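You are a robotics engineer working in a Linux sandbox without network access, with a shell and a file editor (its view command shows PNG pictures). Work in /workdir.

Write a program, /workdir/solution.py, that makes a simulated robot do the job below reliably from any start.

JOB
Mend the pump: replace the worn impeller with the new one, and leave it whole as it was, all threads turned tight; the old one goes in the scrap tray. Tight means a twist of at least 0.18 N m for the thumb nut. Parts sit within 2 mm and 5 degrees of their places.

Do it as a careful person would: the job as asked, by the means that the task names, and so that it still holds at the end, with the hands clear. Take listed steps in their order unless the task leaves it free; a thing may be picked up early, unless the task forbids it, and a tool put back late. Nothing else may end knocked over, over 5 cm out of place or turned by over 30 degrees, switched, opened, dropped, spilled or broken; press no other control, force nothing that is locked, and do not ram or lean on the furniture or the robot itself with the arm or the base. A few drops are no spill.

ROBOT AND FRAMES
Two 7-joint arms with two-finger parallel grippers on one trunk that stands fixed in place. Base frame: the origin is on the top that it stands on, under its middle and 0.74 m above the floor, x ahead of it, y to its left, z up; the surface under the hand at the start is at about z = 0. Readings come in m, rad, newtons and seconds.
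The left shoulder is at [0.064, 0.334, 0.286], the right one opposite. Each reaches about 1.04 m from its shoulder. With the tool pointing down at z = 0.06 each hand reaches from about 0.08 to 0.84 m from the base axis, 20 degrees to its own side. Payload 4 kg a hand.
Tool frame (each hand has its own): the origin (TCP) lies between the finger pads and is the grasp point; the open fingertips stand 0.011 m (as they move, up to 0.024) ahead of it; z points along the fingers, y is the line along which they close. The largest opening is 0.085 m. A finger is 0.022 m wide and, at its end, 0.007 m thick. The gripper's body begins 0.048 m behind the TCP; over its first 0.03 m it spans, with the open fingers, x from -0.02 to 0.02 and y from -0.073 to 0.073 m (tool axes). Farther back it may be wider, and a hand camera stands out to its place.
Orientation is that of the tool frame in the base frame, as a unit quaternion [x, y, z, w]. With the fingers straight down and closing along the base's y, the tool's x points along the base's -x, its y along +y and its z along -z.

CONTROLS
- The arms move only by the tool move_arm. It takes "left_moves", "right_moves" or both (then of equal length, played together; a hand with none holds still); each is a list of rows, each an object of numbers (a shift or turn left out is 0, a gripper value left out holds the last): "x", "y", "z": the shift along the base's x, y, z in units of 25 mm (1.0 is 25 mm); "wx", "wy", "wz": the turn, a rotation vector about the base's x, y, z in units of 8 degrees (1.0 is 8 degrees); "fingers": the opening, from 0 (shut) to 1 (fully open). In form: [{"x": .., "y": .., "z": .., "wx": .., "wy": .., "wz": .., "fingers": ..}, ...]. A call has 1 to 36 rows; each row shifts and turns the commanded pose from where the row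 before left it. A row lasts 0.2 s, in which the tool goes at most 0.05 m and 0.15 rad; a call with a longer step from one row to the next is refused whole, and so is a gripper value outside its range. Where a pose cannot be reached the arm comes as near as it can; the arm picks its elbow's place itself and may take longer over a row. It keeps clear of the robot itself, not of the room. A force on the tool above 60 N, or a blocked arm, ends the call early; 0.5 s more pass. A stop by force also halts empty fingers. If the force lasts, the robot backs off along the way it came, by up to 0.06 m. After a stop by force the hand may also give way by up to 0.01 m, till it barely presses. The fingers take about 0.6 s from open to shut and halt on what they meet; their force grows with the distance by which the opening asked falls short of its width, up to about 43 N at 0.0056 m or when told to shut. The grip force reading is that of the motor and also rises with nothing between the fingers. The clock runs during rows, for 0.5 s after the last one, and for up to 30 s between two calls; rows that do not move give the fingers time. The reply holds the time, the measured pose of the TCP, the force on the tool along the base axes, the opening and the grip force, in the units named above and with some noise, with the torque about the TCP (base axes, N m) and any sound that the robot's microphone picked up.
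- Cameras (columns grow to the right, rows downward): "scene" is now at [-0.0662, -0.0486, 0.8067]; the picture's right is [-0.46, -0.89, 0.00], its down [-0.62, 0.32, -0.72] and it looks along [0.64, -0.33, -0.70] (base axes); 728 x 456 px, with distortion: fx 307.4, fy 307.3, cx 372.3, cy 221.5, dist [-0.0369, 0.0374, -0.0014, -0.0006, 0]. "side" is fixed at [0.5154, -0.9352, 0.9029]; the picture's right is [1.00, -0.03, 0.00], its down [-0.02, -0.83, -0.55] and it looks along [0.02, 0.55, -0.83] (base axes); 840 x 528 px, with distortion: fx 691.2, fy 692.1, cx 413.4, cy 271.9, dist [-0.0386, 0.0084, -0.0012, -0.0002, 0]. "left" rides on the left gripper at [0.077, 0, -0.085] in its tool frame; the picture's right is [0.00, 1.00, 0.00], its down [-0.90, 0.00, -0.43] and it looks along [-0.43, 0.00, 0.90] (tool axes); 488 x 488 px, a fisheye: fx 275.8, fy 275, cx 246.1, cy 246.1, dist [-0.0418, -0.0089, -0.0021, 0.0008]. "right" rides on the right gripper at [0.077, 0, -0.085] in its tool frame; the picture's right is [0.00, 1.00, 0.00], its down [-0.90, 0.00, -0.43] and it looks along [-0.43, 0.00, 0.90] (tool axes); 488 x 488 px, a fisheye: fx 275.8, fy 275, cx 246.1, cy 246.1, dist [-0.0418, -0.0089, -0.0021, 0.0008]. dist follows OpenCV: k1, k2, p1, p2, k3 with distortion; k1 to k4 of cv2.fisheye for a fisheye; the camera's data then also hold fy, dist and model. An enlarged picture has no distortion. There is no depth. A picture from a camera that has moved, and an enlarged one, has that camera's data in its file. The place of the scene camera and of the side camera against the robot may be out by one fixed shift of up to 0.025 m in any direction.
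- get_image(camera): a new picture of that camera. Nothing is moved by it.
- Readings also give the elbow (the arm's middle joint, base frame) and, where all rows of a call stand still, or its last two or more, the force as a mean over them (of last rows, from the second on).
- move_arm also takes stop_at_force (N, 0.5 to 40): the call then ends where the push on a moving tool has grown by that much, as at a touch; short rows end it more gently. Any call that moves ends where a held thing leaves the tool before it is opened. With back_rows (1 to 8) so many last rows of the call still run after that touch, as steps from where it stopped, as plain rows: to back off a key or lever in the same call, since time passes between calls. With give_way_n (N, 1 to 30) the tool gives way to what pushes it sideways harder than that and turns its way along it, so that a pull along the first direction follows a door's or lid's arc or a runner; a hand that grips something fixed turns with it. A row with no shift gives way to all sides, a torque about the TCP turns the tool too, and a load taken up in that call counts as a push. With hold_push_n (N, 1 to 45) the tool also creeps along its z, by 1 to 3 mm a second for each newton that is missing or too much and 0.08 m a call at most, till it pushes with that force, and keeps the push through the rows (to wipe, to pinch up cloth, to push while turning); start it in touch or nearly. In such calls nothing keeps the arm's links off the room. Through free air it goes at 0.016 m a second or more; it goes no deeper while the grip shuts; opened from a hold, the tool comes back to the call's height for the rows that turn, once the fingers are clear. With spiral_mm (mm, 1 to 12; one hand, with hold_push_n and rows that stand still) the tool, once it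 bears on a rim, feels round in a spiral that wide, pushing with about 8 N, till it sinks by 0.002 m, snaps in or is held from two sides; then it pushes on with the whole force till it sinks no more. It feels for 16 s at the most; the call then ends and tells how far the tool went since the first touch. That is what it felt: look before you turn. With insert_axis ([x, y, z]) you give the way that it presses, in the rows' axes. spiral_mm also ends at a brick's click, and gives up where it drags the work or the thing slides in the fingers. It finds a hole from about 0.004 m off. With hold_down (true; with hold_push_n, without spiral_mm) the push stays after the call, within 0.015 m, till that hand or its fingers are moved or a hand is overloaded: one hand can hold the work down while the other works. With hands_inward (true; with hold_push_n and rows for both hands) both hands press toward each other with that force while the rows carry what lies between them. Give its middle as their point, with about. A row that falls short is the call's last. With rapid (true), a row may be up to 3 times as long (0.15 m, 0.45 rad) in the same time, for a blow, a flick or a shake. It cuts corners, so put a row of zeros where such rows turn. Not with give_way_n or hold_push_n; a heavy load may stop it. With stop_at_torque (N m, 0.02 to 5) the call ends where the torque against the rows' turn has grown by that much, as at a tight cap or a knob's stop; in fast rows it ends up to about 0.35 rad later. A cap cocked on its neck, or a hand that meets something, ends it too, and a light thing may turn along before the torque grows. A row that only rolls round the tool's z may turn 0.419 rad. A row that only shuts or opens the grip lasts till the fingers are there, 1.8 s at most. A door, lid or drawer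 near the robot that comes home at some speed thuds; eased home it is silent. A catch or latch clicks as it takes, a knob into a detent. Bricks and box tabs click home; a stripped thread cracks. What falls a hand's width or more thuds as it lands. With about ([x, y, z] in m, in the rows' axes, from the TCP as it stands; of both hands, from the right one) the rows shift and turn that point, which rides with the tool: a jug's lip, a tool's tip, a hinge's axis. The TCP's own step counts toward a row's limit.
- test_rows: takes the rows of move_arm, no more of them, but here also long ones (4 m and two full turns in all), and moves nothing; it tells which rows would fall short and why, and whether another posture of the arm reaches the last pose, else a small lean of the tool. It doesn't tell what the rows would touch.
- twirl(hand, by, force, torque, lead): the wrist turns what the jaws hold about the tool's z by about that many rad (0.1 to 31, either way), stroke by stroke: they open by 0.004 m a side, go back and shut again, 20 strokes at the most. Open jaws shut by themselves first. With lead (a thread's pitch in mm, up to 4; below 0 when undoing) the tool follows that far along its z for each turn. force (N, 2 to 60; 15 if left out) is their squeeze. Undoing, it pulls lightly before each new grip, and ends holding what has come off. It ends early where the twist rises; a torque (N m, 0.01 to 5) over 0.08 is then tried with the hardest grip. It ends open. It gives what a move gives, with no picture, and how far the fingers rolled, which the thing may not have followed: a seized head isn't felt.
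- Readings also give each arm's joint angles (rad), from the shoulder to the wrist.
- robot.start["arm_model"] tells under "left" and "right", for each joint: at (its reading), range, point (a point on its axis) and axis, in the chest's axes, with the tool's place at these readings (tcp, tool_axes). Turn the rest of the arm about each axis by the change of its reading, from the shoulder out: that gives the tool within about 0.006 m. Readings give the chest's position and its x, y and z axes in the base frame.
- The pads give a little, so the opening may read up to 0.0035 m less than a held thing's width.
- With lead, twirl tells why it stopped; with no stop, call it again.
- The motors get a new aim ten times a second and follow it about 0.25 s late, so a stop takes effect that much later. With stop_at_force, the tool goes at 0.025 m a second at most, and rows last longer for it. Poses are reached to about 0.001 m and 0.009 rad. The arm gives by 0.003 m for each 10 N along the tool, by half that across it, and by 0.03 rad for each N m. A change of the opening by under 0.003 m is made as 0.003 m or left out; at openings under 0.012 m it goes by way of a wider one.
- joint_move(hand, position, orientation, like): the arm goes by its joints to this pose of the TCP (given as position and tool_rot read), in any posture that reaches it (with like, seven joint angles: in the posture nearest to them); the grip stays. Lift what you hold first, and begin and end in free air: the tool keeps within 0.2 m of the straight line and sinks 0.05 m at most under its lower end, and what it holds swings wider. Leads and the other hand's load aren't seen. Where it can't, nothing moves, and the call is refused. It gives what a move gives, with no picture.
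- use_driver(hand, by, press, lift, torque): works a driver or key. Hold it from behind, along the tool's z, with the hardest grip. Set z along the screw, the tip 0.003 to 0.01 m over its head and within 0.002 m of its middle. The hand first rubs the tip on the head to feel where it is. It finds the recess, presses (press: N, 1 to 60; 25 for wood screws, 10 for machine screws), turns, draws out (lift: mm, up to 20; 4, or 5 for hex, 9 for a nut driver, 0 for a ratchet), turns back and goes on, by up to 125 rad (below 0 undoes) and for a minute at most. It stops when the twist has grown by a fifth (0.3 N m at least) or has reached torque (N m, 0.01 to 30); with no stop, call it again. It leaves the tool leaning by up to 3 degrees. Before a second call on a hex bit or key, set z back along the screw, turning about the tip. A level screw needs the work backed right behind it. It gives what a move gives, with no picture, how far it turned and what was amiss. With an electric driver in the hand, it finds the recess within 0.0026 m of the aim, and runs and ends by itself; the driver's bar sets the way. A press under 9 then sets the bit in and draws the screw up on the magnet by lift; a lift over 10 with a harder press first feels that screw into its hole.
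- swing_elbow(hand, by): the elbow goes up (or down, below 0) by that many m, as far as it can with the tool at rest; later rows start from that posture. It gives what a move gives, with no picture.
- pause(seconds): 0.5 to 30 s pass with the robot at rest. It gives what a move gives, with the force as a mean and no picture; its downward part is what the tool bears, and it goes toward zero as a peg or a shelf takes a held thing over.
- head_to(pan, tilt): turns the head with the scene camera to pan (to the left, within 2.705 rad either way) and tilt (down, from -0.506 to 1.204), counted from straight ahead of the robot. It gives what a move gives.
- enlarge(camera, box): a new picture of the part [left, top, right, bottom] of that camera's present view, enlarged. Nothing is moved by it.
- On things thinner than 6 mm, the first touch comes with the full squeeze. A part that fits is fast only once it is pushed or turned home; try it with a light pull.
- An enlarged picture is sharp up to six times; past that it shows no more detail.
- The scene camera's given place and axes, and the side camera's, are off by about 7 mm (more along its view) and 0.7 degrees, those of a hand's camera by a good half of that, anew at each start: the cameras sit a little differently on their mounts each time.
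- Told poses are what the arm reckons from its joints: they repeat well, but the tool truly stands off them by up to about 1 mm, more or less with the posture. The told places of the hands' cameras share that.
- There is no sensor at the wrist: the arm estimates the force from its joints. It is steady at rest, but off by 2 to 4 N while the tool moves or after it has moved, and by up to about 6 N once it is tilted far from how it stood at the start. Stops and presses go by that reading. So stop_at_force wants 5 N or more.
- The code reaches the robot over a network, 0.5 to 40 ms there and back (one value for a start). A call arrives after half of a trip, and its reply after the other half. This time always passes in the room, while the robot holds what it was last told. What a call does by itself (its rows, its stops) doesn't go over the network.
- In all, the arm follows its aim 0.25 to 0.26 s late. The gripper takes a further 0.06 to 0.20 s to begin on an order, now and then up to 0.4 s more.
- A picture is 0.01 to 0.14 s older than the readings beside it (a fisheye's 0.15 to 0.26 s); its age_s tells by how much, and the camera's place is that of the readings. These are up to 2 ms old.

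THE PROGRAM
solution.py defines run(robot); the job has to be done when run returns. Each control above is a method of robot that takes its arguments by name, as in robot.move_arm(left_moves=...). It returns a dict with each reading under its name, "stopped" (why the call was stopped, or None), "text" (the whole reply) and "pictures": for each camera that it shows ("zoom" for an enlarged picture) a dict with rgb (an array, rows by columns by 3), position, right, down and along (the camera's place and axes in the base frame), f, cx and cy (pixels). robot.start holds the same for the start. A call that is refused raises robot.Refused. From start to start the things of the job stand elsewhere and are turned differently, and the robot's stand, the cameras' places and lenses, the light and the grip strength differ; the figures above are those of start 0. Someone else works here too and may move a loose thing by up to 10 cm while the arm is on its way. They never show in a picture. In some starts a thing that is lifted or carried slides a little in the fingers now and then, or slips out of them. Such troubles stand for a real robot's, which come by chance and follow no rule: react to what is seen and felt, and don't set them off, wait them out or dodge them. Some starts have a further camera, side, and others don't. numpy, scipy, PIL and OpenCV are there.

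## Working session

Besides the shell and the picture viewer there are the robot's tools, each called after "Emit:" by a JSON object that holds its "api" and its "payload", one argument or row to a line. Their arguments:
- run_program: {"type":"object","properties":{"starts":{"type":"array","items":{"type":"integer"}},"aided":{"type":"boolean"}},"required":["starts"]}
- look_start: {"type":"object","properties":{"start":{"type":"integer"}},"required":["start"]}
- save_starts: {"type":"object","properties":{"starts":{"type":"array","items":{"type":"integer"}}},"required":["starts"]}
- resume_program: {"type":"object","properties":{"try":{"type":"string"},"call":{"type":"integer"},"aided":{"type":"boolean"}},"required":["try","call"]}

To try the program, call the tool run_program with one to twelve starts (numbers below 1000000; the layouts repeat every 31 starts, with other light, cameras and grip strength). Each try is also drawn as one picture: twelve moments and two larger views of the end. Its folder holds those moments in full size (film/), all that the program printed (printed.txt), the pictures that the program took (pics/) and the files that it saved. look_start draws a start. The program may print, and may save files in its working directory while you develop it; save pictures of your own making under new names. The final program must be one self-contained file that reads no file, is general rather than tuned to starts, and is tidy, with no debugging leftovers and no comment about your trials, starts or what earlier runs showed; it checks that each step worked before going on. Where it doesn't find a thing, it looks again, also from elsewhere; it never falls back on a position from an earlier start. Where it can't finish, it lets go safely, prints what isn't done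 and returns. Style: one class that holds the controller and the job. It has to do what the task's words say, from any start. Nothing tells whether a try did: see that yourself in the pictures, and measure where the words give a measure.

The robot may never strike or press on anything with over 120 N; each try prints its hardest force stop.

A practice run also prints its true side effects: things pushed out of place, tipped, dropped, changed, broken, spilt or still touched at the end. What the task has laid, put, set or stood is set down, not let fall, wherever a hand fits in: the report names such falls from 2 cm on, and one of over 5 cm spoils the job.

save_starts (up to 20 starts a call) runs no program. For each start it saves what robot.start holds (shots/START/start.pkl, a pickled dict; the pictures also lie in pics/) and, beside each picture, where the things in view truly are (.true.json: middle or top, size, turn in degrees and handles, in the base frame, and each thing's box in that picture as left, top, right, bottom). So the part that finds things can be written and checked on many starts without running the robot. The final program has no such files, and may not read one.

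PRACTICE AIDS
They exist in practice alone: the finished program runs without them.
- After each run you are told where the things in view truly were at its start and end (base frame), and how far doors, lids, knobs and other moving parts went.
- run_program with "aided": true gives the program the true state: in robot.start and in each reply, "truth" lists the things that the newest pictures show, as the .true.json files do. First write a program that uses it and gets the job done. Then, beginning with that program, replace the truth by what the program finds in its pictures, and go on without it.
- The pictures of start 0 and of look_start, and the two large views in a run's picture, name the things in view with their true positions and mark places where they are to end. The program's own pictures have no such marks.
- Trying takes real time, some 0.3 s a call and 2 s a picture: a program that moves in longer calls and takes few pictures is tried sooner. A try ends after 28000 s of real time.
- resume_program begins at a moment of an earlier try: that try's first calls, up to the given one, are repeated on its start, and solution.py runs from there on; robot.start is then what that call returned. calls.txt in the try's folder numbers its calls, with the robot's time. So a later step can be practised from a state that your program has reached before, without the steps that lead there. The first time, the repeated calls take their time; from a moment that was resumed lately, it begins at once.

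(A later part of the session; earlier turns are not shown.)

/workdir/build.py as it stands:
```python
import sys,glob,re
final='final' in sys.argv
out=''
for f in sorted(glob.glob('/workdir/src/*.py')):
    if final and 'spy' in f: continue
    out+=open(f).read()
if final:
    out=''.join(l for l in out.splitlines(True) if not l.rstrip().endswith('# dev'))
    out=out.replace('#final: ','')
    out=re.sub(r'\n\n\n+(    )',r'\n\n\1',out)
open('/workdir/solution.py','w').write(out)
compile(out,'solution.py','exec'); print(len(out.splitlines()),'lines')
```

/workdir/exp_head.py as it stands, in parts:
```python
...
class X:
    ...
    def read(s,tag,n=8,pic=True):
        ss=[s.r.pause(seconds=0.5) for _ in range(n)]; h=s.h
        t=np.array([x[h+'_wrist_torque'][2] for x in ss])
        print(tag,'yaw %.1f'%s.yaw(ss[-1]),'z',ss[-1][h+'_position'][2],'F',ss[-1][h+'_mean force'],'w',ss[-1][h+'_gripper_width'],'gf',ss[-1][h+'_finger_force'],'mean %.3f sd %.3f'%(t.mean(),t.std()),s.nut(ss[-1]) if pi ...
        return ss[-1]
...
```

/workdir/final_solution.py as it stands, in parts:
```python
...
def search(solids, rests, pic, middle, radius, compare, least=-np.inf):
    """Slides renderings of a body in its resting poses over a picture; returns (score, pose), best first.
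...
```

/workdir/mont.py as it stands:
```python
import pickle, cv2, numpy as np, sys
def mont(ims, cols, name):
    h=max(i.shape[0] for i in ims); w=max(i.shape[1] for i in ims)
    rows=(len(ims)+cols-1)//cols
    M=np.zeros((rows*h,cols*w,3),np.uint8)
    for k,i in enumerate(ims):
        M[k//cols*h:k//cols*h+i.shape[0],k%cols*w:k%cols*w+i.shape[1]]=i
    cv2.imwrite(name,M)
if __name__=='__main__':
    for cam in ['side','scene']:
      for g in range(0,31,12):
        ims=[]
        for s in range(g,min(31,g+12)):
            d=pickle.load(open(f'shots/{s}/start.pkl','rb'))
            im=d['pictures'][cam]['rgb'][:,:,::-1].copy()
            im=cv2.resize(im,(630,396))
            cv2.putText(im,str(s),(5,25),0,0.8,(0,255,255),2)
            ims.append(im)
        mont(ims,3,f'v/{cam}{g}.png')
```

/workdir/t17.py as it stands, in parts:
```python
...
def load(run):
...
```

Emit:
{"api": "resume_program", "payload": {
  "try": "035_start101",
  "call": 612,
  "aided": true
}}

```text
start 101: the program ran to its end; ended at 995 s after 88 calls; force stops 0; side effects: none; picture: runs/042_start101/film.png
truly, at the start (base frame, m): pump gasket middle [0.558, -0.418, 0.074], turned -45.0 degrees; pump housing middle [0.569, -0.406, 0.107], turned -45.0 degrees; new impeller middle [0.536, -0.585, 0.013], turned -92.0 degrees; thumb nut middle [0.513, -0.392, 0.116], turned -45.0 degrees; thumb nut middle [0.584, -0.462, 0.116], turned -45.0 degrees; scrap tray top [0.74, -0.573, 0.004], turned -21.0 degrees
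truly, at the end (base frame, m): pump gasket middle [0.558, -0.418, 0.074], turned -45.0 degrees; pump housing middle [0.569, -0.407, 0.107], turned -45.0 degrees; new impeller middle [0.558, -0.418, 0.093], turned -62.0 degrees; thumb nut middle [0.513, -0.392, 0.116], turned -86.0 degrees; thumb nut middle [0.584, -0.462, 0.116], turned 101.0 degrees; worn impeller middle [0.716, -0.571, 0.017], turned -35.0 degrees; scrap tray top [0.74, -0.573, 0.004], turned -21.0 degrees; pump leaflet middle [0.767, -0.252, 0.133], turned -61.0 degrees; scrap tray middle [0.74, -0.573, 0.013], turned -21.0 degrees
free air stops: [False, False]
second degrees short of where the program left it: [('loosened', 73), (0.12, 'stop', 54), (0.18, 'stop', 26), (0.25, 'stop', 19), (0.32, 'stop', 18), (0.4, 'stop', 6)]
first degrees short of where the program left it: [('loosened', 71), (0.12, 'ran', 41), (0.12, 'stop', 36), (0.18, 'stop', 25), (0.25, 'stop', 16), (0.32, 'stop', 15), (0.4, 'stop', 9)]
```

Emit:
{"api": "resume_program", "payload": {
  "try": "035_start808",
  "call": 607,
  "aided": true
}}

```text
start 808: the program ran to its end; ended at 997 s after 88 calls; force stops 0; side effects: none; picture: runs/043_start808/film.png
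truly, at the start (base frame, m): pump gasket middle [0.524, 0.523, 0.074], turned 45.0 degrees; pump housing middle [0.512, 0.534, 0.107], turned 45.0 degrees; new impeller middle [0.412, 0.385, 0.013], turned -32.0 degrees; thumb nut middle [0.498, 0.478, 0.116], turned 45.0 degrees; thumb nut middle [0.568, 0.549, 0.116], turned 45.0 degrees; scrap tray top [0.652, 0.659, 0.004], turned 37.0 degrees; pump leaflet middle [0.288, 0.644, 0.133], turned 49.0 degrees
truly, at the end (base frame, m): pump gasket middle [0.524, 0.522, 0.074], turned 45.0 degrees; pump housing middle [0.513, 0.534, 0.107], turned 45.0 degrees; thumb nut middle [0.498, 0.478, 0.116], turned 72.0 degrees; thumb nut middle [0.568, 0.549, 0.116], turned 52.0 degrees; worn impeller middle [0.628, 0.659, 0.017], turned 44.0 degrees; scrap tray top [0.652, 0.659, 0.004], turned 37.0 degrees; pump leaflet middle [0.288, 0.644, 0.133], turned 49.0 degrees; scrap tray middle [0.652, 0.659, 0.013], turned 37.0 degrees
free air stops: [False, False]
second degrees short of where the program left it: [('loosened', 40), (0.12, 'stop', 40), (0.18, 'stop', 37), (0.25, 'stop', 37), (0.32, 'stop', 34), (0.4, 'stop', 34)]
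first degrees short of where the program left it: [('loosened', 88), (0.12, 'stop', 61), (0.18, 'ran', 31), (0.18, 'stop', 26), (0.25, 'stop', 18), (0.32, 'stop', 18), (0.4, 'stop', 12)]
```

```bash
cd /workdir && cp final_solution.py solution.py && md5sum solution.py runs/035_start101/solution.py && python3 -c "print([n%31 for n in (3100,4004,5027,6020,7013,8009,9033,10026,11019,12012,13039,14032)])"
```

```text
7fc6626a701b3d97ec1b616ca2bfc79c  solution.py
7fc6626a701b3d97ec1b616ca2bfc79c  runs/035_start101/solution.py
[0, 5, 5, 6, 7, 11, 12, 13, 14, 15, 19, 20]
```

Emit:
{"api": "run_program", "payload": {
  "starts": [3100,4003,5027,6020,7013,8009,9033,10026,11019,12012,13039,14032],
  "aided": false
}}

```text
start 3100: the program ran to its end; ended at 862 s after 647 calls; force stops 0; side effects: none; picture: runs/044_start3100/film.png
truly, at the start (base frame, m): pump gasket middle [0.523, -0.453, 0.074], turned -45.0 degrees; pump housing middle [0.534, -0.442, 0.107], turned -45.0 degrees; new impeller middle [0.598, -0.39, 0.013], turned 108.0 degrees; thumb nut middle [0.478, -0.427, 0.116], turned -45.0 degrees; thumb nut middle [0.549, -0.498, 0.116], turned -45.0 degrees; scrap tray top [0.692, -0.515, 0.004], turned -46.0 degrees; scrap tray middle [0.692, -0.515, 0.013], turned -46.0 degrees
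truly, at the end (base frame, m): pump gasket middle [0.523, -0.453, 0.074], turned -45.0 degrees; pump housing middle [0.534, -0.442, 0.107], turned -45.0 degrees; new impeller middle [0.523, -0.453, 0.093], turned 107.0 degrees; thumb nut middle [0.478, -0.427, 0.116], turned 71.0 degrees; thumb nut middle [0.549, -0.498, 0.116], turned 73.0 degrees; worn impeller middle [0.671, -0.505, 0.017], turned -45.0 degrees; scrap tray top [0.693, -0.515, 0.004], turned -46.0 degrees; scrap tray middle [0.693, -0.515, 0.013], turned -46.0 degrees; pump leaflet middle [0.777, -0.359, 0.133], turned -45.0 degrees

start 4003: the program ran to its end; ended at 836 s after 620 calls; force stops 0; side effects: none; picture: runs/044_start4003/film.png
truly, at the start (base frame, m): pump gasket middle [0.558, -0.489, 0.074], turned -45.0 degrees; pump housing middle [0.569, -0.477, 0.107], turned -45.0 degrees; new impeller middle [0.501, -0.319, 0.013], turned 19.0 degrees; thumb nut middle [0.513, -0.462, 0.116], turned -45.0 degrees; thumb nut middle [0.584, -0.533, 0.116], turned -45.0 degrees; scrap tray top [0.658, -0.633, 0.004], turned -43.0 degrees; pump leaflet middle [0.759, -0.26, 0.133], turned -37.0 degrees; scrap tray middle [0.658, -0.633, 0.013], turned -43.0 degrees
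truly, at the end (base frame, m): pump gasket middle [0.558, -0.489, 0.074], turned -45.0 degrees; pump housing middle [0.569, -0.478, 0.107], turned -45.0 degrees; new impeller middle [0.558, -0.489, 0.093], turned 18.0 degrees; thumb nut middle [0.513, -0.462, 0.116], turned 72.0 degrees; thumb nut middle [0.584, -0.533, 0.116], turned 91.0 degrees; worn impeller middle [0.636, -0.622, 0.017], turned -46.0 degrees; scrap tray top [0.658, -0.633, 0.004], turned -43.0 degrees; scrap tray middle [0.658, -0.633, 0.013], turned -43.0 degrees; pump leaflet middle [0.759, -0.26, 0.133], turned -37.0 degrees

start 5027: the program ran to its end; ended at 855 s after 612 calls; force stops 0; side effects: none; picture: runs/044_start5027/film.png
truly, at the start (base frame, m): pump gasket middle [0.558, -0.418, 0.074], turned -45.0 degrees; pump housing middle [0.569, -0.406, 0.107], turned -45.0 degrees; new impeller middle [0.426, -0.441, 0.013], turned -117.0 degrees; thumb nut middle [0.513, -0.392, 0.116], turned -45.0 degrees; thumb nut middle [0.584, -0.462, 0.116], turned -45.0 degrees; scrap tray top [0.67, -0.534, 0.004], turned 73.0 degrees; scrap tray middle [0.67, -0.534, 0.013], turned 73.0 degrees
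truly, at the end (base frame, m): pump gasket middle [0.558, -0.418, 0.074], turned -45.0 degrees; pump housing middle [0.569, -0.406, 0.107], turned -45.0 degrees; new impeller middle [0.558, -0.418, 0.093], turned -116.0 degrees; thumb nut middle [0.513, -0.392, 0.116], turned -89.0 degrees; thumb nut middle [0.584, -0.462, 0.116], turned 80.0 degrees; worn impeller middle [0.667, -0.512, 0.017], turned -46.0 degrees; scrap tray top [0.671, -0.534, 0.004], turned 73.0 degrees; scrap tray middle [0.671, -0.534, 0.013], turned 73.0 degrees; pump leaflet middle [0.772, -0.328, 0.133], turned -48.0 degrees

start 6020: the program ran to its end; ended at 843 s after 626 calls; force stops 0; side effects: none; picture: runs/044_start6020/film.png
truly, at the start (base frame, m): pump gasket middle [0.558, -0.418, 0.074], turned -45.0 degrees; pump housing middle [0.569, -0.406, 0.107], turned -45.0 degrees; new impeller middle [0.651, -0.296, 0.013], turned 25.0 degrees; thumb nut middle [0.513, -0.392, 0.116], turned -45.0 degrees; thumb nut middle [0.584, -0.462, 0.116], turned -45.0 degrees; scrap tray top [0.706, -0.51, 0.004], turned -42.0 degrees; scrap tray middle [0.706, -0.51, 0.013], turned -42.0 degrees
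truly, at the end (base frame, m): pump gasket middle [0.558, -0.418, 0.074], turned -45.0 degrees; pump housing middle [0.57, -0.407, 0.107], turned -45.0 degrees; new impeller middle [0.558, -0.418, 0.093], turned 26.0 degrees; thumb nut middle [0.513, -0.392, 0.116], turned 73.0 degrees; thumb nut middle [0.584, -0.462, 0.116], turned 73.0 degrees; worn impeller middle [0.686, -0.496, 0.017], turned -46.0 degrees; scrap tray top [0.706, -0.51, 0.004], turned -42.0 degrees; scrap tray middle [0.706, -0.51, 0.013], turned -42.0 degrees; pump leaflet middle [0.769, -0.194, 0.133], turned -41.0 degrees

start 7013: the program ran to its end; ended at 843 s after 614 calls; force stops 0; side effects: none; picture: runs/044_start7013/film.png
truly, at the start (base frame, m): pump gasket middle [0.558, -0.418, 0.074], turned -45.0 degrees; pump housing middle [0.569, -0.406, 0.107], turned -45.0 degrees; new impeller middle [0.459, -0.293, 0.013], turned 173.0 degrees; thumb nut middle [0.513, -0.392, 0.116], turned -45.0 degrees; thumb nut middle [0.584, -0.462, 0.116], turned -45.0 degrees; scrap tray top [0.65, -0.611, 0.004], turned -67.0 degrees; pump leaflet middle [0.667, -0.204, 0.133], turned -44.0 degrees; scrap tray middle [0.65, -0.611, 0.013], turned -67.0 degrees
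truly, at the end (base frame, m): pump gasket middle [0.558, -0.418, 0.074], turned -45.0 degrees; pump housing middle [0.569, -0.407, 0.107], turned -45.0 degrees; new impeller middle [0.558, -0.418, 0.093], turned 173.0 degrees; thumb nut middle [0.513, -0.392, 0.116], turned 79.0 degrees; thumb nut middle [0.584, -0.462, 0.116], turned 78.0 degrees; worn impeller middle [0.635, -0.598, 0.017], turned -46.0 degrees; scrap tray top [0.651, -0.611, 0.004], turned -67.0 degrees; scrap tray middle [0.651, -0.611, 0.013], turned -67.0 degrees; pump leaflet middle [0.667, -0.204, 0.133], turned -44.0 degrees

start 8009: the program ran to its end; ended at 1166 s after 788 calls; force stops 0; side effects: none; picture: runs/044_start8009/film.png
truly, at the start (base frame, m): pump gasket middle [0.523, -0.453, 0.074], turned -45.0 degrees; pump housing middle [0.534, -0.442, 0.107], turned -45.0 degrees; new impeller middle [0.381, -0.293, 0.013], turned 89.0 degrees; thumb nut middle [0.478, -0.427, 0.116], turned -45.0 degrees; thumb nut middle [0.549, -0.498, 0.116], turned -45.0 degrees; scrap tray top [0.662, -0.626, 0.004], turned -39.0 degrees; pump leaflet middle [0.68, -0.246, 0.133], turned -50.0 degrees
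truly, at the end (base frame, m): pump gasket middle [0.522, -0.454, 0.074], turned -45.0 degrees; pump housing middle [0.534, -0.443, 0.107], turned -45.0 degrees; new impeller middle [0.523, -0.453, 0.093], turned 89.0 degrees; thumb nut middle [0.478, -0.427, 0.116], turned -98.0 degrees; thumb nut middle [0.549, -0.498, 0.116], turned -119.0 degrees; worn impeller middle [0.313, -0.432, 0.017], turned 165.0 degrees; scrap tray top [0.286, -0.418, 0.004], turned 161.0 degrees; pump leaflet middle [0.68, -0.246, 0.133], turned -50.0 degrees; scrap tray middle [0.286, -0.418, 0.013], turned 161.0 degrees

start 9033: the program ran to its end; ended at 845 s after 633 calls; force stops 0; side effects: none; picture: runs/044_start9033/film.png
truly, at the start (base frame, m): pump gasket middle [0.558, -0.418, 0.074], turned -45.0 degrees; pump housing middle [0.569, -0.406, 0.107], turned -45.0 degrees; new impeller middle [0.533, -0.564, 0.013], turned -157.0 degrees; thumb nut middle [0.513, -0.392, 0.116], turned -45.0 degrees; thumb nut middle [0.584, -0.462, 0.116], turned -45.0 degrees; scrap tray top [0.687, -0.546, 0.004], turned -53.0 degrees; pump leaflet middle [0.746, -0.247, 0.133], turned -55.0 degrees
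truly, at the end (base frame, m): pump gasket middle [0.558, -0.418, 0.074], turned -45.0 degrees; pump housing middle [0.569, -0.407, 0.107], turned -45.0 degrees; new impeller middle [0.558, -0.418, 0.093], turned -157.0 degrees; thumb nut middle [0.513, -0.392, 0.116], turned -90.0 degrees; thumb nut middle [0.584, -0.462, 0.116], turned -62.0 degrees; worn impeller middle [0.668, -0.53, 0.017], turned -45.0 degrees; scrap tray top [0.687, -0.546, 0.004], turned -53.0 degrees; scrap tray middle [0.687, -0.546, 0.013], turned -53.0 degrees; pump leaflet middle [0.746, -0.247, 0.133], turned -55.0 degrees

start 10026: the program ran to its end; ended at 852 s after 621 calls; force stops 0; side effects: none; picture: runs/044_start10026/film.png
truly, at the start (base frame, m): pump gasket middle [0.593, -0.453, 0.074], turned -45.0 degrees; pump housing middle [0.605, -0.442, 0.107], turned -45.0 degrees; new impeller middle [0.441, -0.42, 0.013], turned 101.0 degrees; thumb nut middle [0.549, -0.427, 0.116], turned -45.0 degrees; thumb nut middle [0.619, -0.498, 0.116], turned -45.0 degrees; scrap tray top [0.765, -0.586, 0.004], turned -70.0 degrees; pump leaflet middle [0.72, -0.23, 0.133], turned -42.0 degrees
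truly, at the end (base frame, m): pump gasket middle [0.593, -0.453, 0.074], turned -45.0 degrees; pump housing middle [0.604, -0.442, 0.107], turned -45.0 degrees; new impeller middle [0.593, -0.453, 0.093], turned 101.0 degrees; thumb nut middle [0.549, -0.427, 0.116], turned -94.0 degrees; thumb nut middle [0.619, -0.498, 0.116], turned 69.0 degrees; worn impeller middle [0.752, -0.567, 0.017], turned -46.0 degrees; scrap tray top [0.765, -0.587, 0.004], turned -70.0 degrees; scrap tray middle [0.765, -0.587, 0.013], turned -70.0 degrees; pump leaflet middle [0.72, -0.23, 0.133], turned -42.0 degrees

start 11019: the program ran to its end; ended at 856 s after 613 calls; force stops 0; side effects: none; picture: runs/044_start11019/film.png
truly, at the start (base frame, m): pump gasket middle [0.523, -0.453, 0.074], turned -45.0 degrees; pump housing middle [0.534, -0.442, 0.107], turned -45.0 degrees; new impeller middle [0.466, -0.276, 0.013], turned 162.0 degrees; thumb nut middle [0.478, -0.427, 0.116], turned -45.0 degrees; thumb nut middle [0.549, -0.498, 0.116], turned -45.0 degrees; scrap tray top [0.689, -0.562, 0.004], turned -72.0 degrees; scrap tray middle [0.689, -0.562, 0.013], turned -72.0 degrees; pump leaflet middle [0.772, -0.343, 0.133], turned -51.0 degrees
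truly, at the end (base frame, m): pump gasket middle [0.523, -0.453, 0.074], turned -45.0 degrees; pump housing middle [0.533, -0.442, 0.107], turned -45.0 degrees; new impeller middle [0.523, -0.453, 0.093], turned 163.0 degrees; thumb nut middle [0.478, -0.427, 0.116], turned -98.0 degrees; thumb nut middle [0.549, -0.498, 0.116], turned 86.0 degrees; worn impeller middle [0.675, -0.546, 0.017], turned -45.0 degrees; scrap tray top [0.69, -0.563, 0.004], turned -72.0 degrees; scrap tray middle [0.69, -0.563, 0.013], turned -72.0 degrees; pump leaflet middle [0.772, -0.343, 0.133], turned -51.0 degrees

start 12012: the program ran to its end; ended at 837 s after 619 calls; force stops 0; side effects: none; picture: runs/044_start12012/film.png
truly, at the start (base frame, m): pump gasket middle [0.593, -0.453, 0.074], turned -45.0 degrees; pump housing middle [0.605, -0.442, 0.107], turned -45.0 degrees; new impeller middle [0.423, -0.447, 0.013], turned 152.0 degrees; thumb nut middle [0.549, -0.427, 0.116], turned -45.0 degrees; thumb nut middle [0.619, -0.498, 0.116], turned -45.0 degrees; scrap tray top [0.769, -0.596, 0.004], turned -69.0 degrees; pump leaflet middle [0.763, -0.295, 0.133], turned -44.0 degrees
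truly, at the end (base frame, m): pump gasket middle [0.593, -0.453, 0.074], turned -45.0 degrees; pump housing middle [0.605, -0.442, 0.107], turned -45.0 degrees; new impeller middle [0.593, -0.453, 0.093], turned 151.0 degrees; thumb nut middle [0.549, -0.427, 0.116], turned 89.0 degrees; thumb nut middle [0.619, -0.498, 0.116], turned -91.0 degrees; worn impeller middle [0.756, -0.578, 0.017], turned -46.0 degrees; scrap tray top [0.769, -0.596, 0.004], turned -69.0 degrees; pump leaflet middle [0.763, -0.295, 0.133], turned -44.0 degrees; scrap tray middle [0.769, -0.596, 0.013], turned -69.0 degrees

start 13039: the program ran to its end; ended at 845 s after 617 calls; force stops 0; side effects: none; picture: runs/044_start13039/film.png
truly, at the start (base frame, m): pump gasket middle [0.558, -0.418, 0.074], turned -45.0 degrees; pump housing middle [0.569, -0.406, 0.107], turned -45.0 degrees; new impeller middle [0.453, -0.474, 0.013], turned 72.0 degrees; thumb nut middle [0.513, -0.392, 0.116], turned -45.0 degrees; thumb nut middle [0.584, -0.462, 0.116], turned -45.0 degrees; scrap tray top [0.711, -0.548, 0.004], turned -25.0 degrees
truly, at the end (base frame, m): pump gasket middle [0.558, -0.418, 0.074], turned -45.0 degrees; pump housing middle [0.57, -0.406, 0.107], turned -45.0 degrees; new impeller middle [0.558, -0.418, 0.093], turned 79.0 degrees; thumb nut middle [0.513, -0.392, 0.116], turned 75.0 degrees; thumb nut middle [0.584, -0.462, 0.116], turned 73.0 degrees; worn impeller middle [0.685, -0.547, 0.017], turned -46.0 degrees; scrap tray top [0.711, -0.548, 0.004], turned -25.0 degrees; scrap tray middle [0.711, -0.548, 0.013], turned -25.0 degrees; pump leaflet middle [0.829, -0.296, 0.133], turned -42.0 degrees

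start 14032: the program ran to its end; ended at 834 s after 601 calls; force stops 0; side effects: none; picture: runs/044_start14032/film.png
truly, at the start (base frame, m): pump gasket middle [0.558, -0.418, 0.074], turned -45.0 degrees; pump housing middle [0.569, -0.406, 0.107], turned -45.0 degrees; new impeller middle [0.43, -0.472, 0.013], turned -157.0 degrees; thumb nut middle [0.513, -0.392, 0.116], turned -45.0 degrees; thumb nut middle [0.584, -0.462, 0.116], turned -45.0 degrees; scrap tray top [0.63, -0.59, 0.004], turned -53.0 degrees; scrap tray middle [0.63, -0.59, 0.013], turned -53.0 degrees
truly, at the end (base frame, m): pump gasket middle [0.558, -0.418, 0.074], turned -45.0 degrees; pump housing middle [0.569, -0.407, 0.107], turned -45.0 degrees; new impeller middle [0.558, -0.418, 0.093], turned -127.0 degrees; thumb nut middle [0.513, -0.392, 0.116], turned -89.0 degrees; thumb nut middle [0.584, -0.462, 0.116], turned -62.0 degrees; worn impeller middle [0.613, -0.577, 0.017], turned -48.0 degrees; scrap tray top [0.631, -0.59, 0.004], turned -53.0 degrees; pump leaflet middle [0.746, -0.304, 0.133], turned -47.0 degrees; scrap tray middle [0.631, -0.59, 0.013], turned -53.0 degrees
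```

View /workdir/runs/044_start8009/film.png

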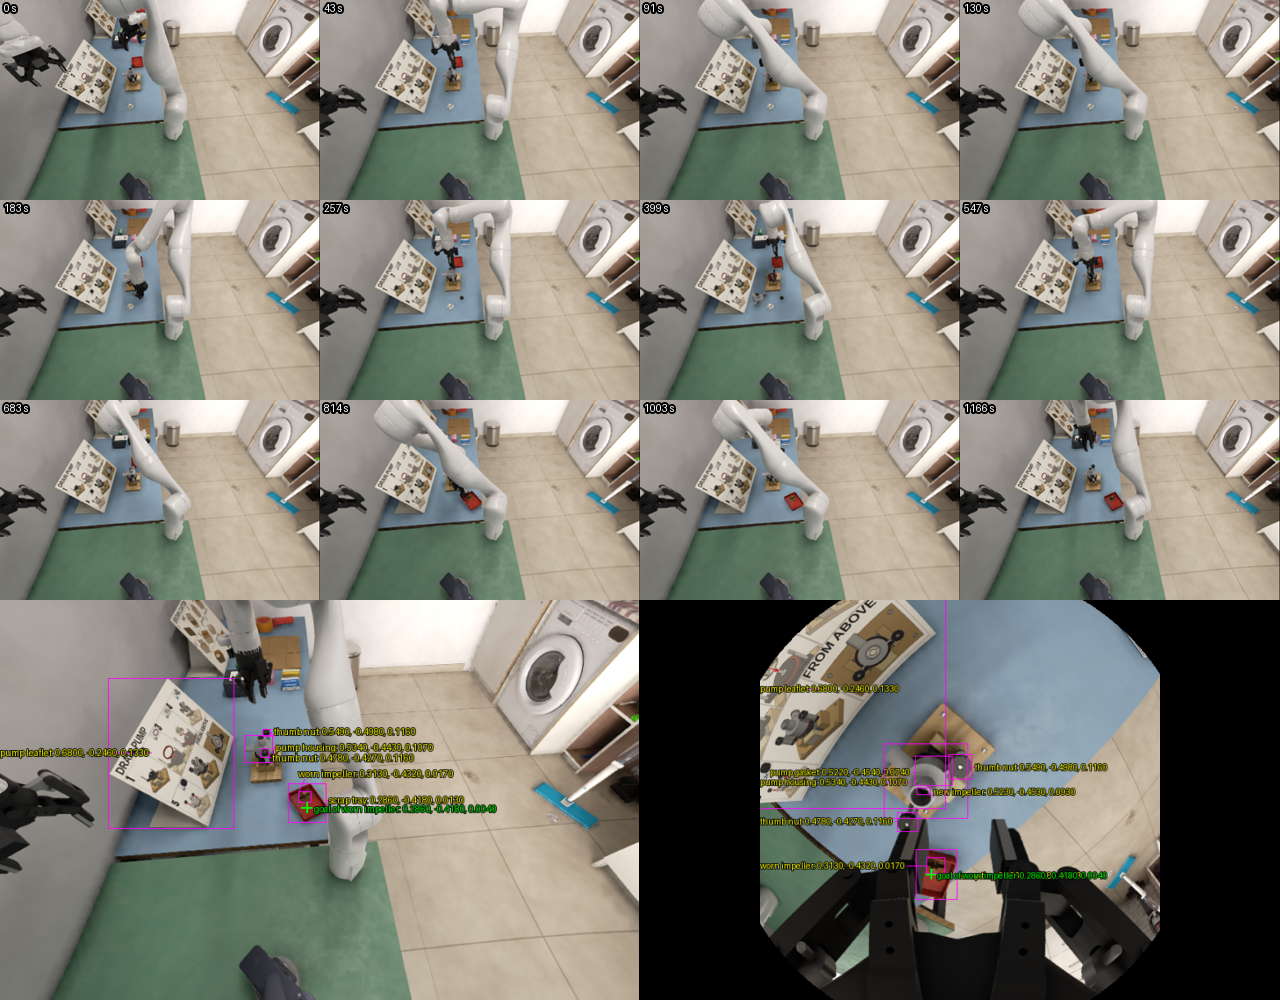

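```bash
cd /workdir && python3 - <<'E'
import json,glob
calls={int(l.split()[0]):l.split() for l in open('runs/044_start8009/calls.txt')}
for f in sorted(glob.glob('runs/044_start8009/pics/*.json')):
    n=int(f.split('/')[-1][:3]); 
    if 270<n<540:
        d=json.load(open(f)); print(f.split('/')[-1],calls[n][1],[round(x,3) for x in d['position']],[round(x,2) for x in d['along']])
E
cat mm.py
```

```text
272_zoom.json 389.6 [0.468, -0.509, 0.264] [0.3, 0.31, -0.9]
288_zoom.json 411.4 [0.404, -0.303, 0.234] [0.42, 0.11, -0.9]
290_right.json 415.4 [0.404, -0.303, 0.234] [0.42, 0.11, -0.9]
296_zoom.json 420.6 [0.406, -0.302, 0.191] [0.4, 0.11, -0.91]
303_zoom.json 429.2 [0.469, -0.508, 0.249] [0.3, 0.31, -0.9]
319_zoom.json 442.4 [0.588, -0.673, 0.197] [0.3, 0.31, -0.9]
321_zoom.json 443.8 [0.588, -0.673, 0.197] [0.3, 0.31, -0.9]
327_zoom.json 449.4 [0.588, -0.673, 0.187] [0.3, 0.31, -0.9]
333_zoom.json 455.3 [0.328, -0.347, 0.169] [0.3, 0.31, -0.9]
344_zoom.json 468.5 [0.469, -0.506, 0.242] [0.3, 0.3, -0.9]
346_zoom.json 469.6 [0.469, -0.506, 0.242] [0.3, 0.3, -0.9]
367_zoom.json 493.9 [0.471, -0.506, 0.247] [0.29, 0.3, -0.91]
374_zoom.json 500.7 [0.403, -0.294, 0.189] [0.42, 0.07, -0.9]
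386_zoom.json 516.2 [0.469, -0.508, 0.291] [0.3, 0.3, -0.91]
388_zoom.json 519.7 [0.469, -0.508, 0.291] [0.3, 0.3, -0.91]
399_zoom.json 537.5 [0.469, -0.507, 0.263] [0.3, 0.31, -0.9]
405_zoom.json 546.6 [0.317, -0.442, 0.155] [0.3, 0.31, -0.9]
416_zoom.json 563.0 [0.423, -0.482, 0.258] [0.3, 0.3, -0.9]
418_zoom.json 566.5 [0.423, -0.482, 0.258] [0.3, 0.3, -0.9]
508_zoom.json 717.5 [0.424, -0.482, 0.217] [0.31, 0.3, -0.9]
515_zoom.json 754.1 [0.524, -0.656, 0.229] [0.31, 0.31, -0.9]
532_zoom.json 799.8 [0.524, -0.655, 0.23] [0.31, 0.31, -0.9]
538_zoom.json 810.5 [0.538, -0.651, 0.23] [0.31, 0.3, -0.9]
import sys,cv2
from mont import mont
cols=int(sys.argv[1]); h=int(sys.argv[2]); ims=[]
for f in sys.argv[3:]:
    im=cv2.imread(f)
    if h: im=cv2.resize(im,(int(im.shape[1]*h/im.shape[0]),h),interpolation=cv2.INTER_AREA)
    cv2.putText(im,f.split('/')[-1][:-4],(5,18),0,0.55,(0,255,255),1); ims.append(im)
mont(ims,cols,'v/m.png')
```

```bash
cd /workdir && python3 - <<'E'
import json,glob
calls={int(l.split()[0]):l.split() for l in open('runs/044_start8009/calls.txt')}
for f in sorted(glob.glob('runs/044_start8009/pics/*.json')):
    n=int(f.split('/')[-1][:3]); 
    if 530<n<680 or 160<n<272:
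        d=json.load(open(f)); print(f.split('/')[-1],calls[n][1],[round(x,3) for x in d['position']],[round(x,2) for x in d['along']])
E
sed -n '508,580p' runs/044_start8009/calls.txt | awk '{printf "%s:%s:%s ",$1,$2,substr($4,1,5)}'; python3 mm.py 4 320 $(ls runs/044_start8009/pics/*.png | awk -F/ '{n=substr($NF,1,3)+0; if ((n>245&&n<272)||(n>508&&n<610)) print}' | head -16)
```

```text
164_zoom.json 241.2 [0.495, -0.553, 0.258] [0.3, 0.31, -0.9]
260_zoom.json 380.0 [0.613, -0.586, 0.228] [-0.41, -0.12, -0.9]
262_zoom.json 381.6 [0.613, -0.586, 0.228] [-0.41, -0.12, -0.9]
532_zoom.json 799.8 [0.524, -0.655, 0.23] [0.31, 0.31, -0.9]
538_zoom.json 810.5 [0.538, -0.651, 0.23] [0.31, 0.3, -0.9]
553_zoom.json 832.6 [0.54, -0.652, 0.229] [0.29, 0.31, -0.91]
558_zoom.json 843.7 [0.537, -0.65, 0.23] [0.29, 0.31, -0.91]
564_zoom.json 851.9 [0.537, -0.65, 0.231] [0.29, 0.31, -0.91]
569_zoom.json 859.4 [0.537, -0.65, 0.23] [0.29, 0.31, -0.91]
575_zoom.json 871.9 [0.537, -0.65, 0.23] [0.29, 0.31, -0.91]
592_zoom.json 899.2 [0.349, -0.473, 0.205] [0.1, 0.41, -0.91]
594_right.json 901.4 [0.349, -0.473, 0.205] [0.1, 0.41, -0.91]
601_zoom.json 910.3 [0.346, -0.475, 0.164] [0.1, 0.41, -0.91]
607_zoom.json 917.6 [0.317, -0.445, 0.231] [0.3, 0.3, -0.9]
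624_zoom.json 944.5 [0.318, -0.444, 0.23] [0.3, 0.3, -0.9]
638_zoom.json 964.3 [0.318, -0.445, 0.23] [0.31, 0.31, -0.9]
656_zoom.json 987.5 [0.317, -0.444, 0.231] [0.3, 0.3, -0.91]
678_zoom.json 1015.1 [0.317, -0.445, 0.231] [0.3, 0.3, -0.91]
508:717.5:enlar 509:734.3:move_ 510:735.1:move_ 511:735.8:move_ 512:736.8:pause 513:736.8:enlar 514:753.4:move_ 515:754.1:move_ 516:754.8:move_ 517:755.8:pause 518:755.8:enlar 519:772.8:move_ 520:773.5:move_ 521:774.2:move_ 522:775.2:pause 523:775.2:enlar 524:783.5:test_ 525:784.4:move_ 526:787.2:move_ 527:787.9:move_ 528:790.4:swing 529:791.6:move_ 530:792.8:move_ 531:794.2:move_ 532:799.8:move_ 533:800.6:move_ 534:800.7:test_ 535:802.8:move_ 536:805.5:move_ 537:809.0:move_ 538:810.5:move_ 539:811.5:pause 540:811.5:enlar 541:813.0:pause 542:813.0:get_i 543:814.4:move_ 544:817.2:move_ 545:818.1:move_ 546:819.2:move_ 547:820.2:pause 548:820.2:enlar 549:828.0:move_ 550:829.5:move_ 551:830.5:move_ 552:831.6:move_ 553:832.6:pause 554:832.6:enlar 555:838.2:test_ 556:839.1:move_ 557:842.6:move_ 558:843.7:move_ 559:845.7:move_ 560:847.0:move_ 561:848.3:move_ 562:849.3:move_ 563:850.4:move_ 564:851.9:move_ 565:855.1:move_ 566:856.2:move_ 567:857.1:move_ 568:858.4:move_ 569:859.4:pause 570:859.4:enlar 571:865.8:test_ 572:867.4:move_ 573:869.3:move_ 574:870.8:move_ 575:871.9:move_ 576:873.5:move_ 577:874.5:move_ 578:875.4:move_ 579:876.7:move_ 580:878.6:move_ 
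```

View /workdir/v/m.png

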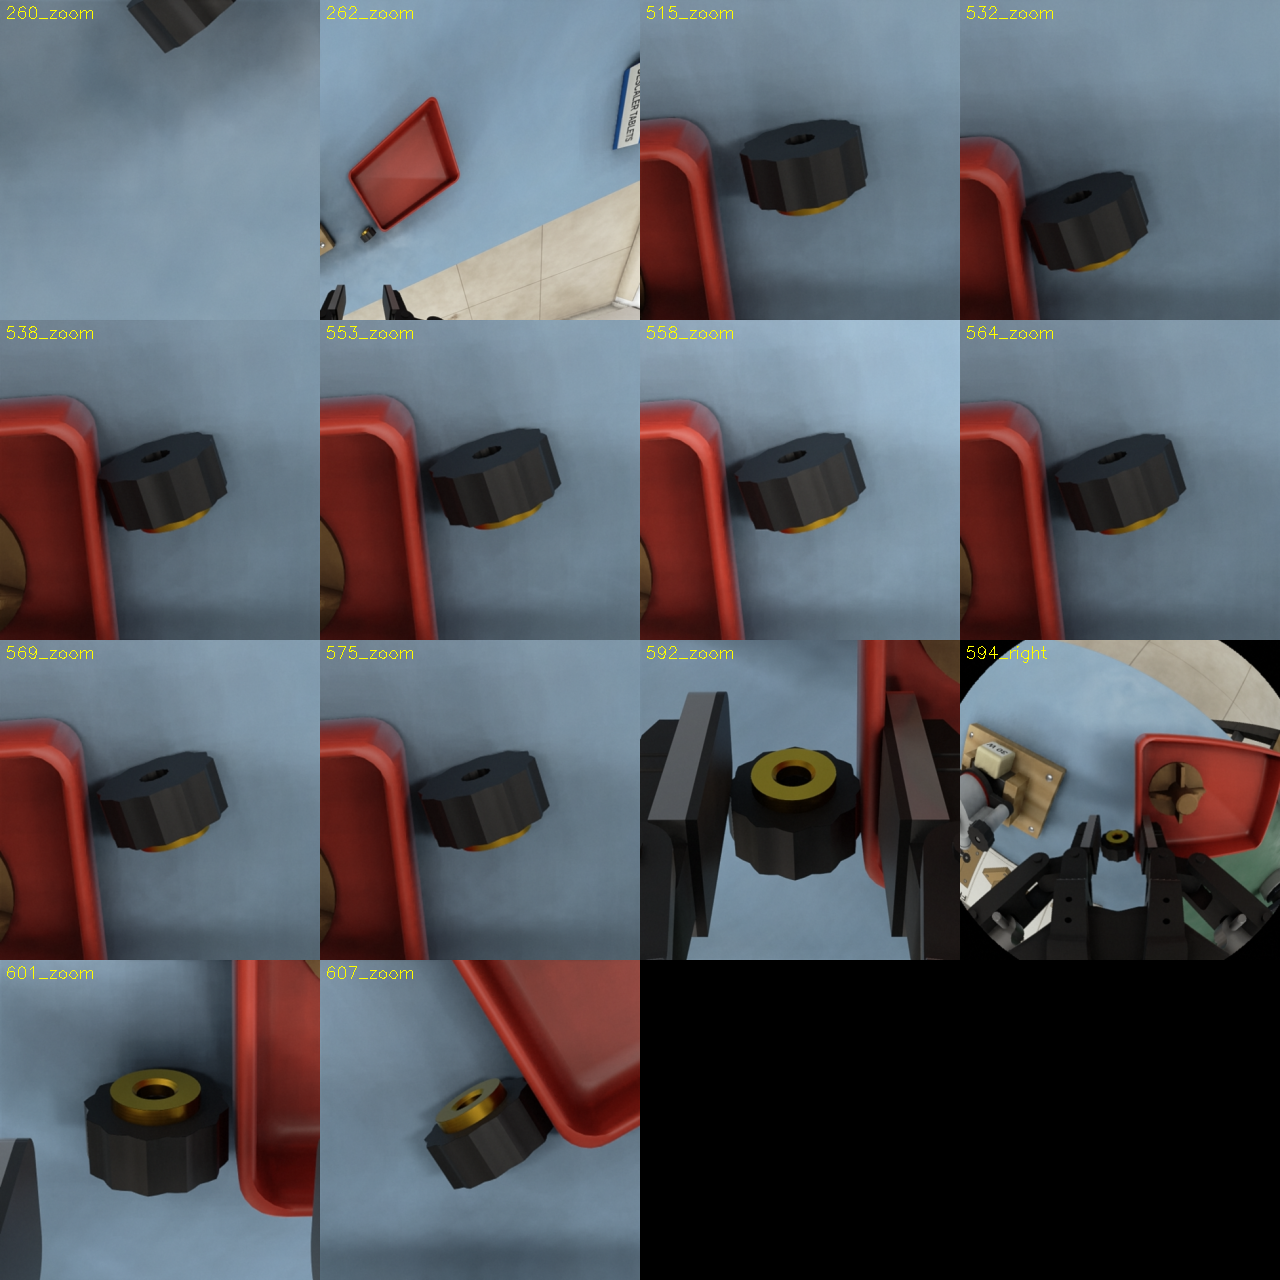

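```bash
cd /workdir && python3 build.py && grep -n "enlarge\|get_image\|test_rows" runs/044_start8009/calls.txt | awk -F'[: ]' '$2>225 && $2<545{printf "%s:%s:%s ",$2,$3,substr($5,1,4)}'; echo; python3 - <<'E'
import json,glob,re,collections
for n in ('260_zoom','262_zoom','508_zoom','515_zoom','532_zoom','538_zoom','553_zoom'):
    d=json.load(open(f'runs/044_start8009/pics/{n}.json')); print(n,{k:v for k,v in d.items() if 'time' in k or k=='t'})
w=collections.defaultdict(collections.Counter)
for f in glob.glob('runs/03[0-4]*/log.txt'):
    L=open(f).read().splitlines()
    for i,l in enumerate(L):
        m=re.search(r'#\d+ grip (.*?) \|.* w ([\d.]+) ',l)
        if m: w[(m[1].split()[-1],'MISSED' in ''.join(L[i+1:i+2]))][round(float(m[2])*2)/2]+=1
for k,v in sorted(w.items()): print(k,sorted(v.items()))
E
```

```text
1709 lines
226:337.1:enla 235:351.8:enla 245:362.2:test 250:367.5:enla 252:368.8:get_ 258:376.6:enla 264:382.6:enla 279:399.6:enla 281:400.7:enla 287:409.8:enla 293:417.6:enla 303:429.2:enla 305:430.4:enla 325:447.2:enla 332:454.3:enla 343:467.3:enla 345:468.5:enla 356:482.4:enla 362:488.4:enla 372:499.5:enla 374:500.7:enla 460:629.8:enla 467:636.9:enla 468:645.3:test 483:661.8:enla 489:674.1:enla 490:683.4:test 503:697.1:enla 508:717.5:enla 513:736.8:enla 518:755.8:enla 523:775.2:enla 524:783.5:test 534:800.7:test 540:811.5:enla 542:813.0:get_ 
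260_zoom {}
262_zoom {}
508_zoom {}
515_zoom {}
532_zoom {}
538_zoom {}
553_zoom {}
('housing', False) [(26.5, 1), (27.5, 4), (28.0, 102), (56.5, 1), (57.0, 17), (58.0, 2)]
('impeller', False) [(13.5, 19), (14.0, 101), (38.5, 1), (39.0, 3), (39.5, 7)]
('impeller', True) [(0.0, 1), (7.0, 1), (34.0, 1)]
('nut', False) [(25.0, 19), (25.5, 43), (26.0, 129)]
```

Emit:
{"api": "run_program", "payload": {
  "starts": [8009],
  "aided": true
}}

```text
start 8009: the program ran to its end; ended at 840 s after 623 calls; force stops 0; side effects: none; picture: runs/045_start8009/film.png
truly, at the start (base frame, m): pump gasket middle [0.523, -0.453, 0.074], turned -45.0 degrees; pump housing middle [0.534, -0.442, 0.107], turned -45.0 degrees; new impeller middle [0.381, -0.293, 0.013], turned 89.0 degrees; thumb nut middle [0.478, -0.427, 0.116], turned -45.0 degrees; thumb nut middle [0.549, -0.498, 0.116], turned -45.0 degrees; scrap tray top [0.662, -0.626, 0.004], turned -39.0 degrees; pump leaflet middle [0.68, -0.246, 0.133], turned -50.0 degrees
truly, at the end (base frame, m): pump gasket middle [0.523, -0.453, 0.074], turned -45.0 degrees; pump housing middle [0.534, -0.442, 0.107], turned -45.0 degrees; new impeller middle [0.523, -0.453, 0.093], turned 89.0 degrees; thumb nut middle [0.478, -0.427, 0.116], turned 81.0 degrees; thumb nut middle [0.549, -0.498, 0.116], turned -91.0 degrees; worn impeller middle [0.641, -0.616, 0.017], turned -45.0 degrees; scrap tray top [0.662, -0.626, 0.004], turned -39.0 degrees; scrap tray middle [0.662, -0.626, 0.013], turned -39.0 degrees; pump leaflet middle [0.68, -0.246, 0.133], turned -50.0 degrees
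```

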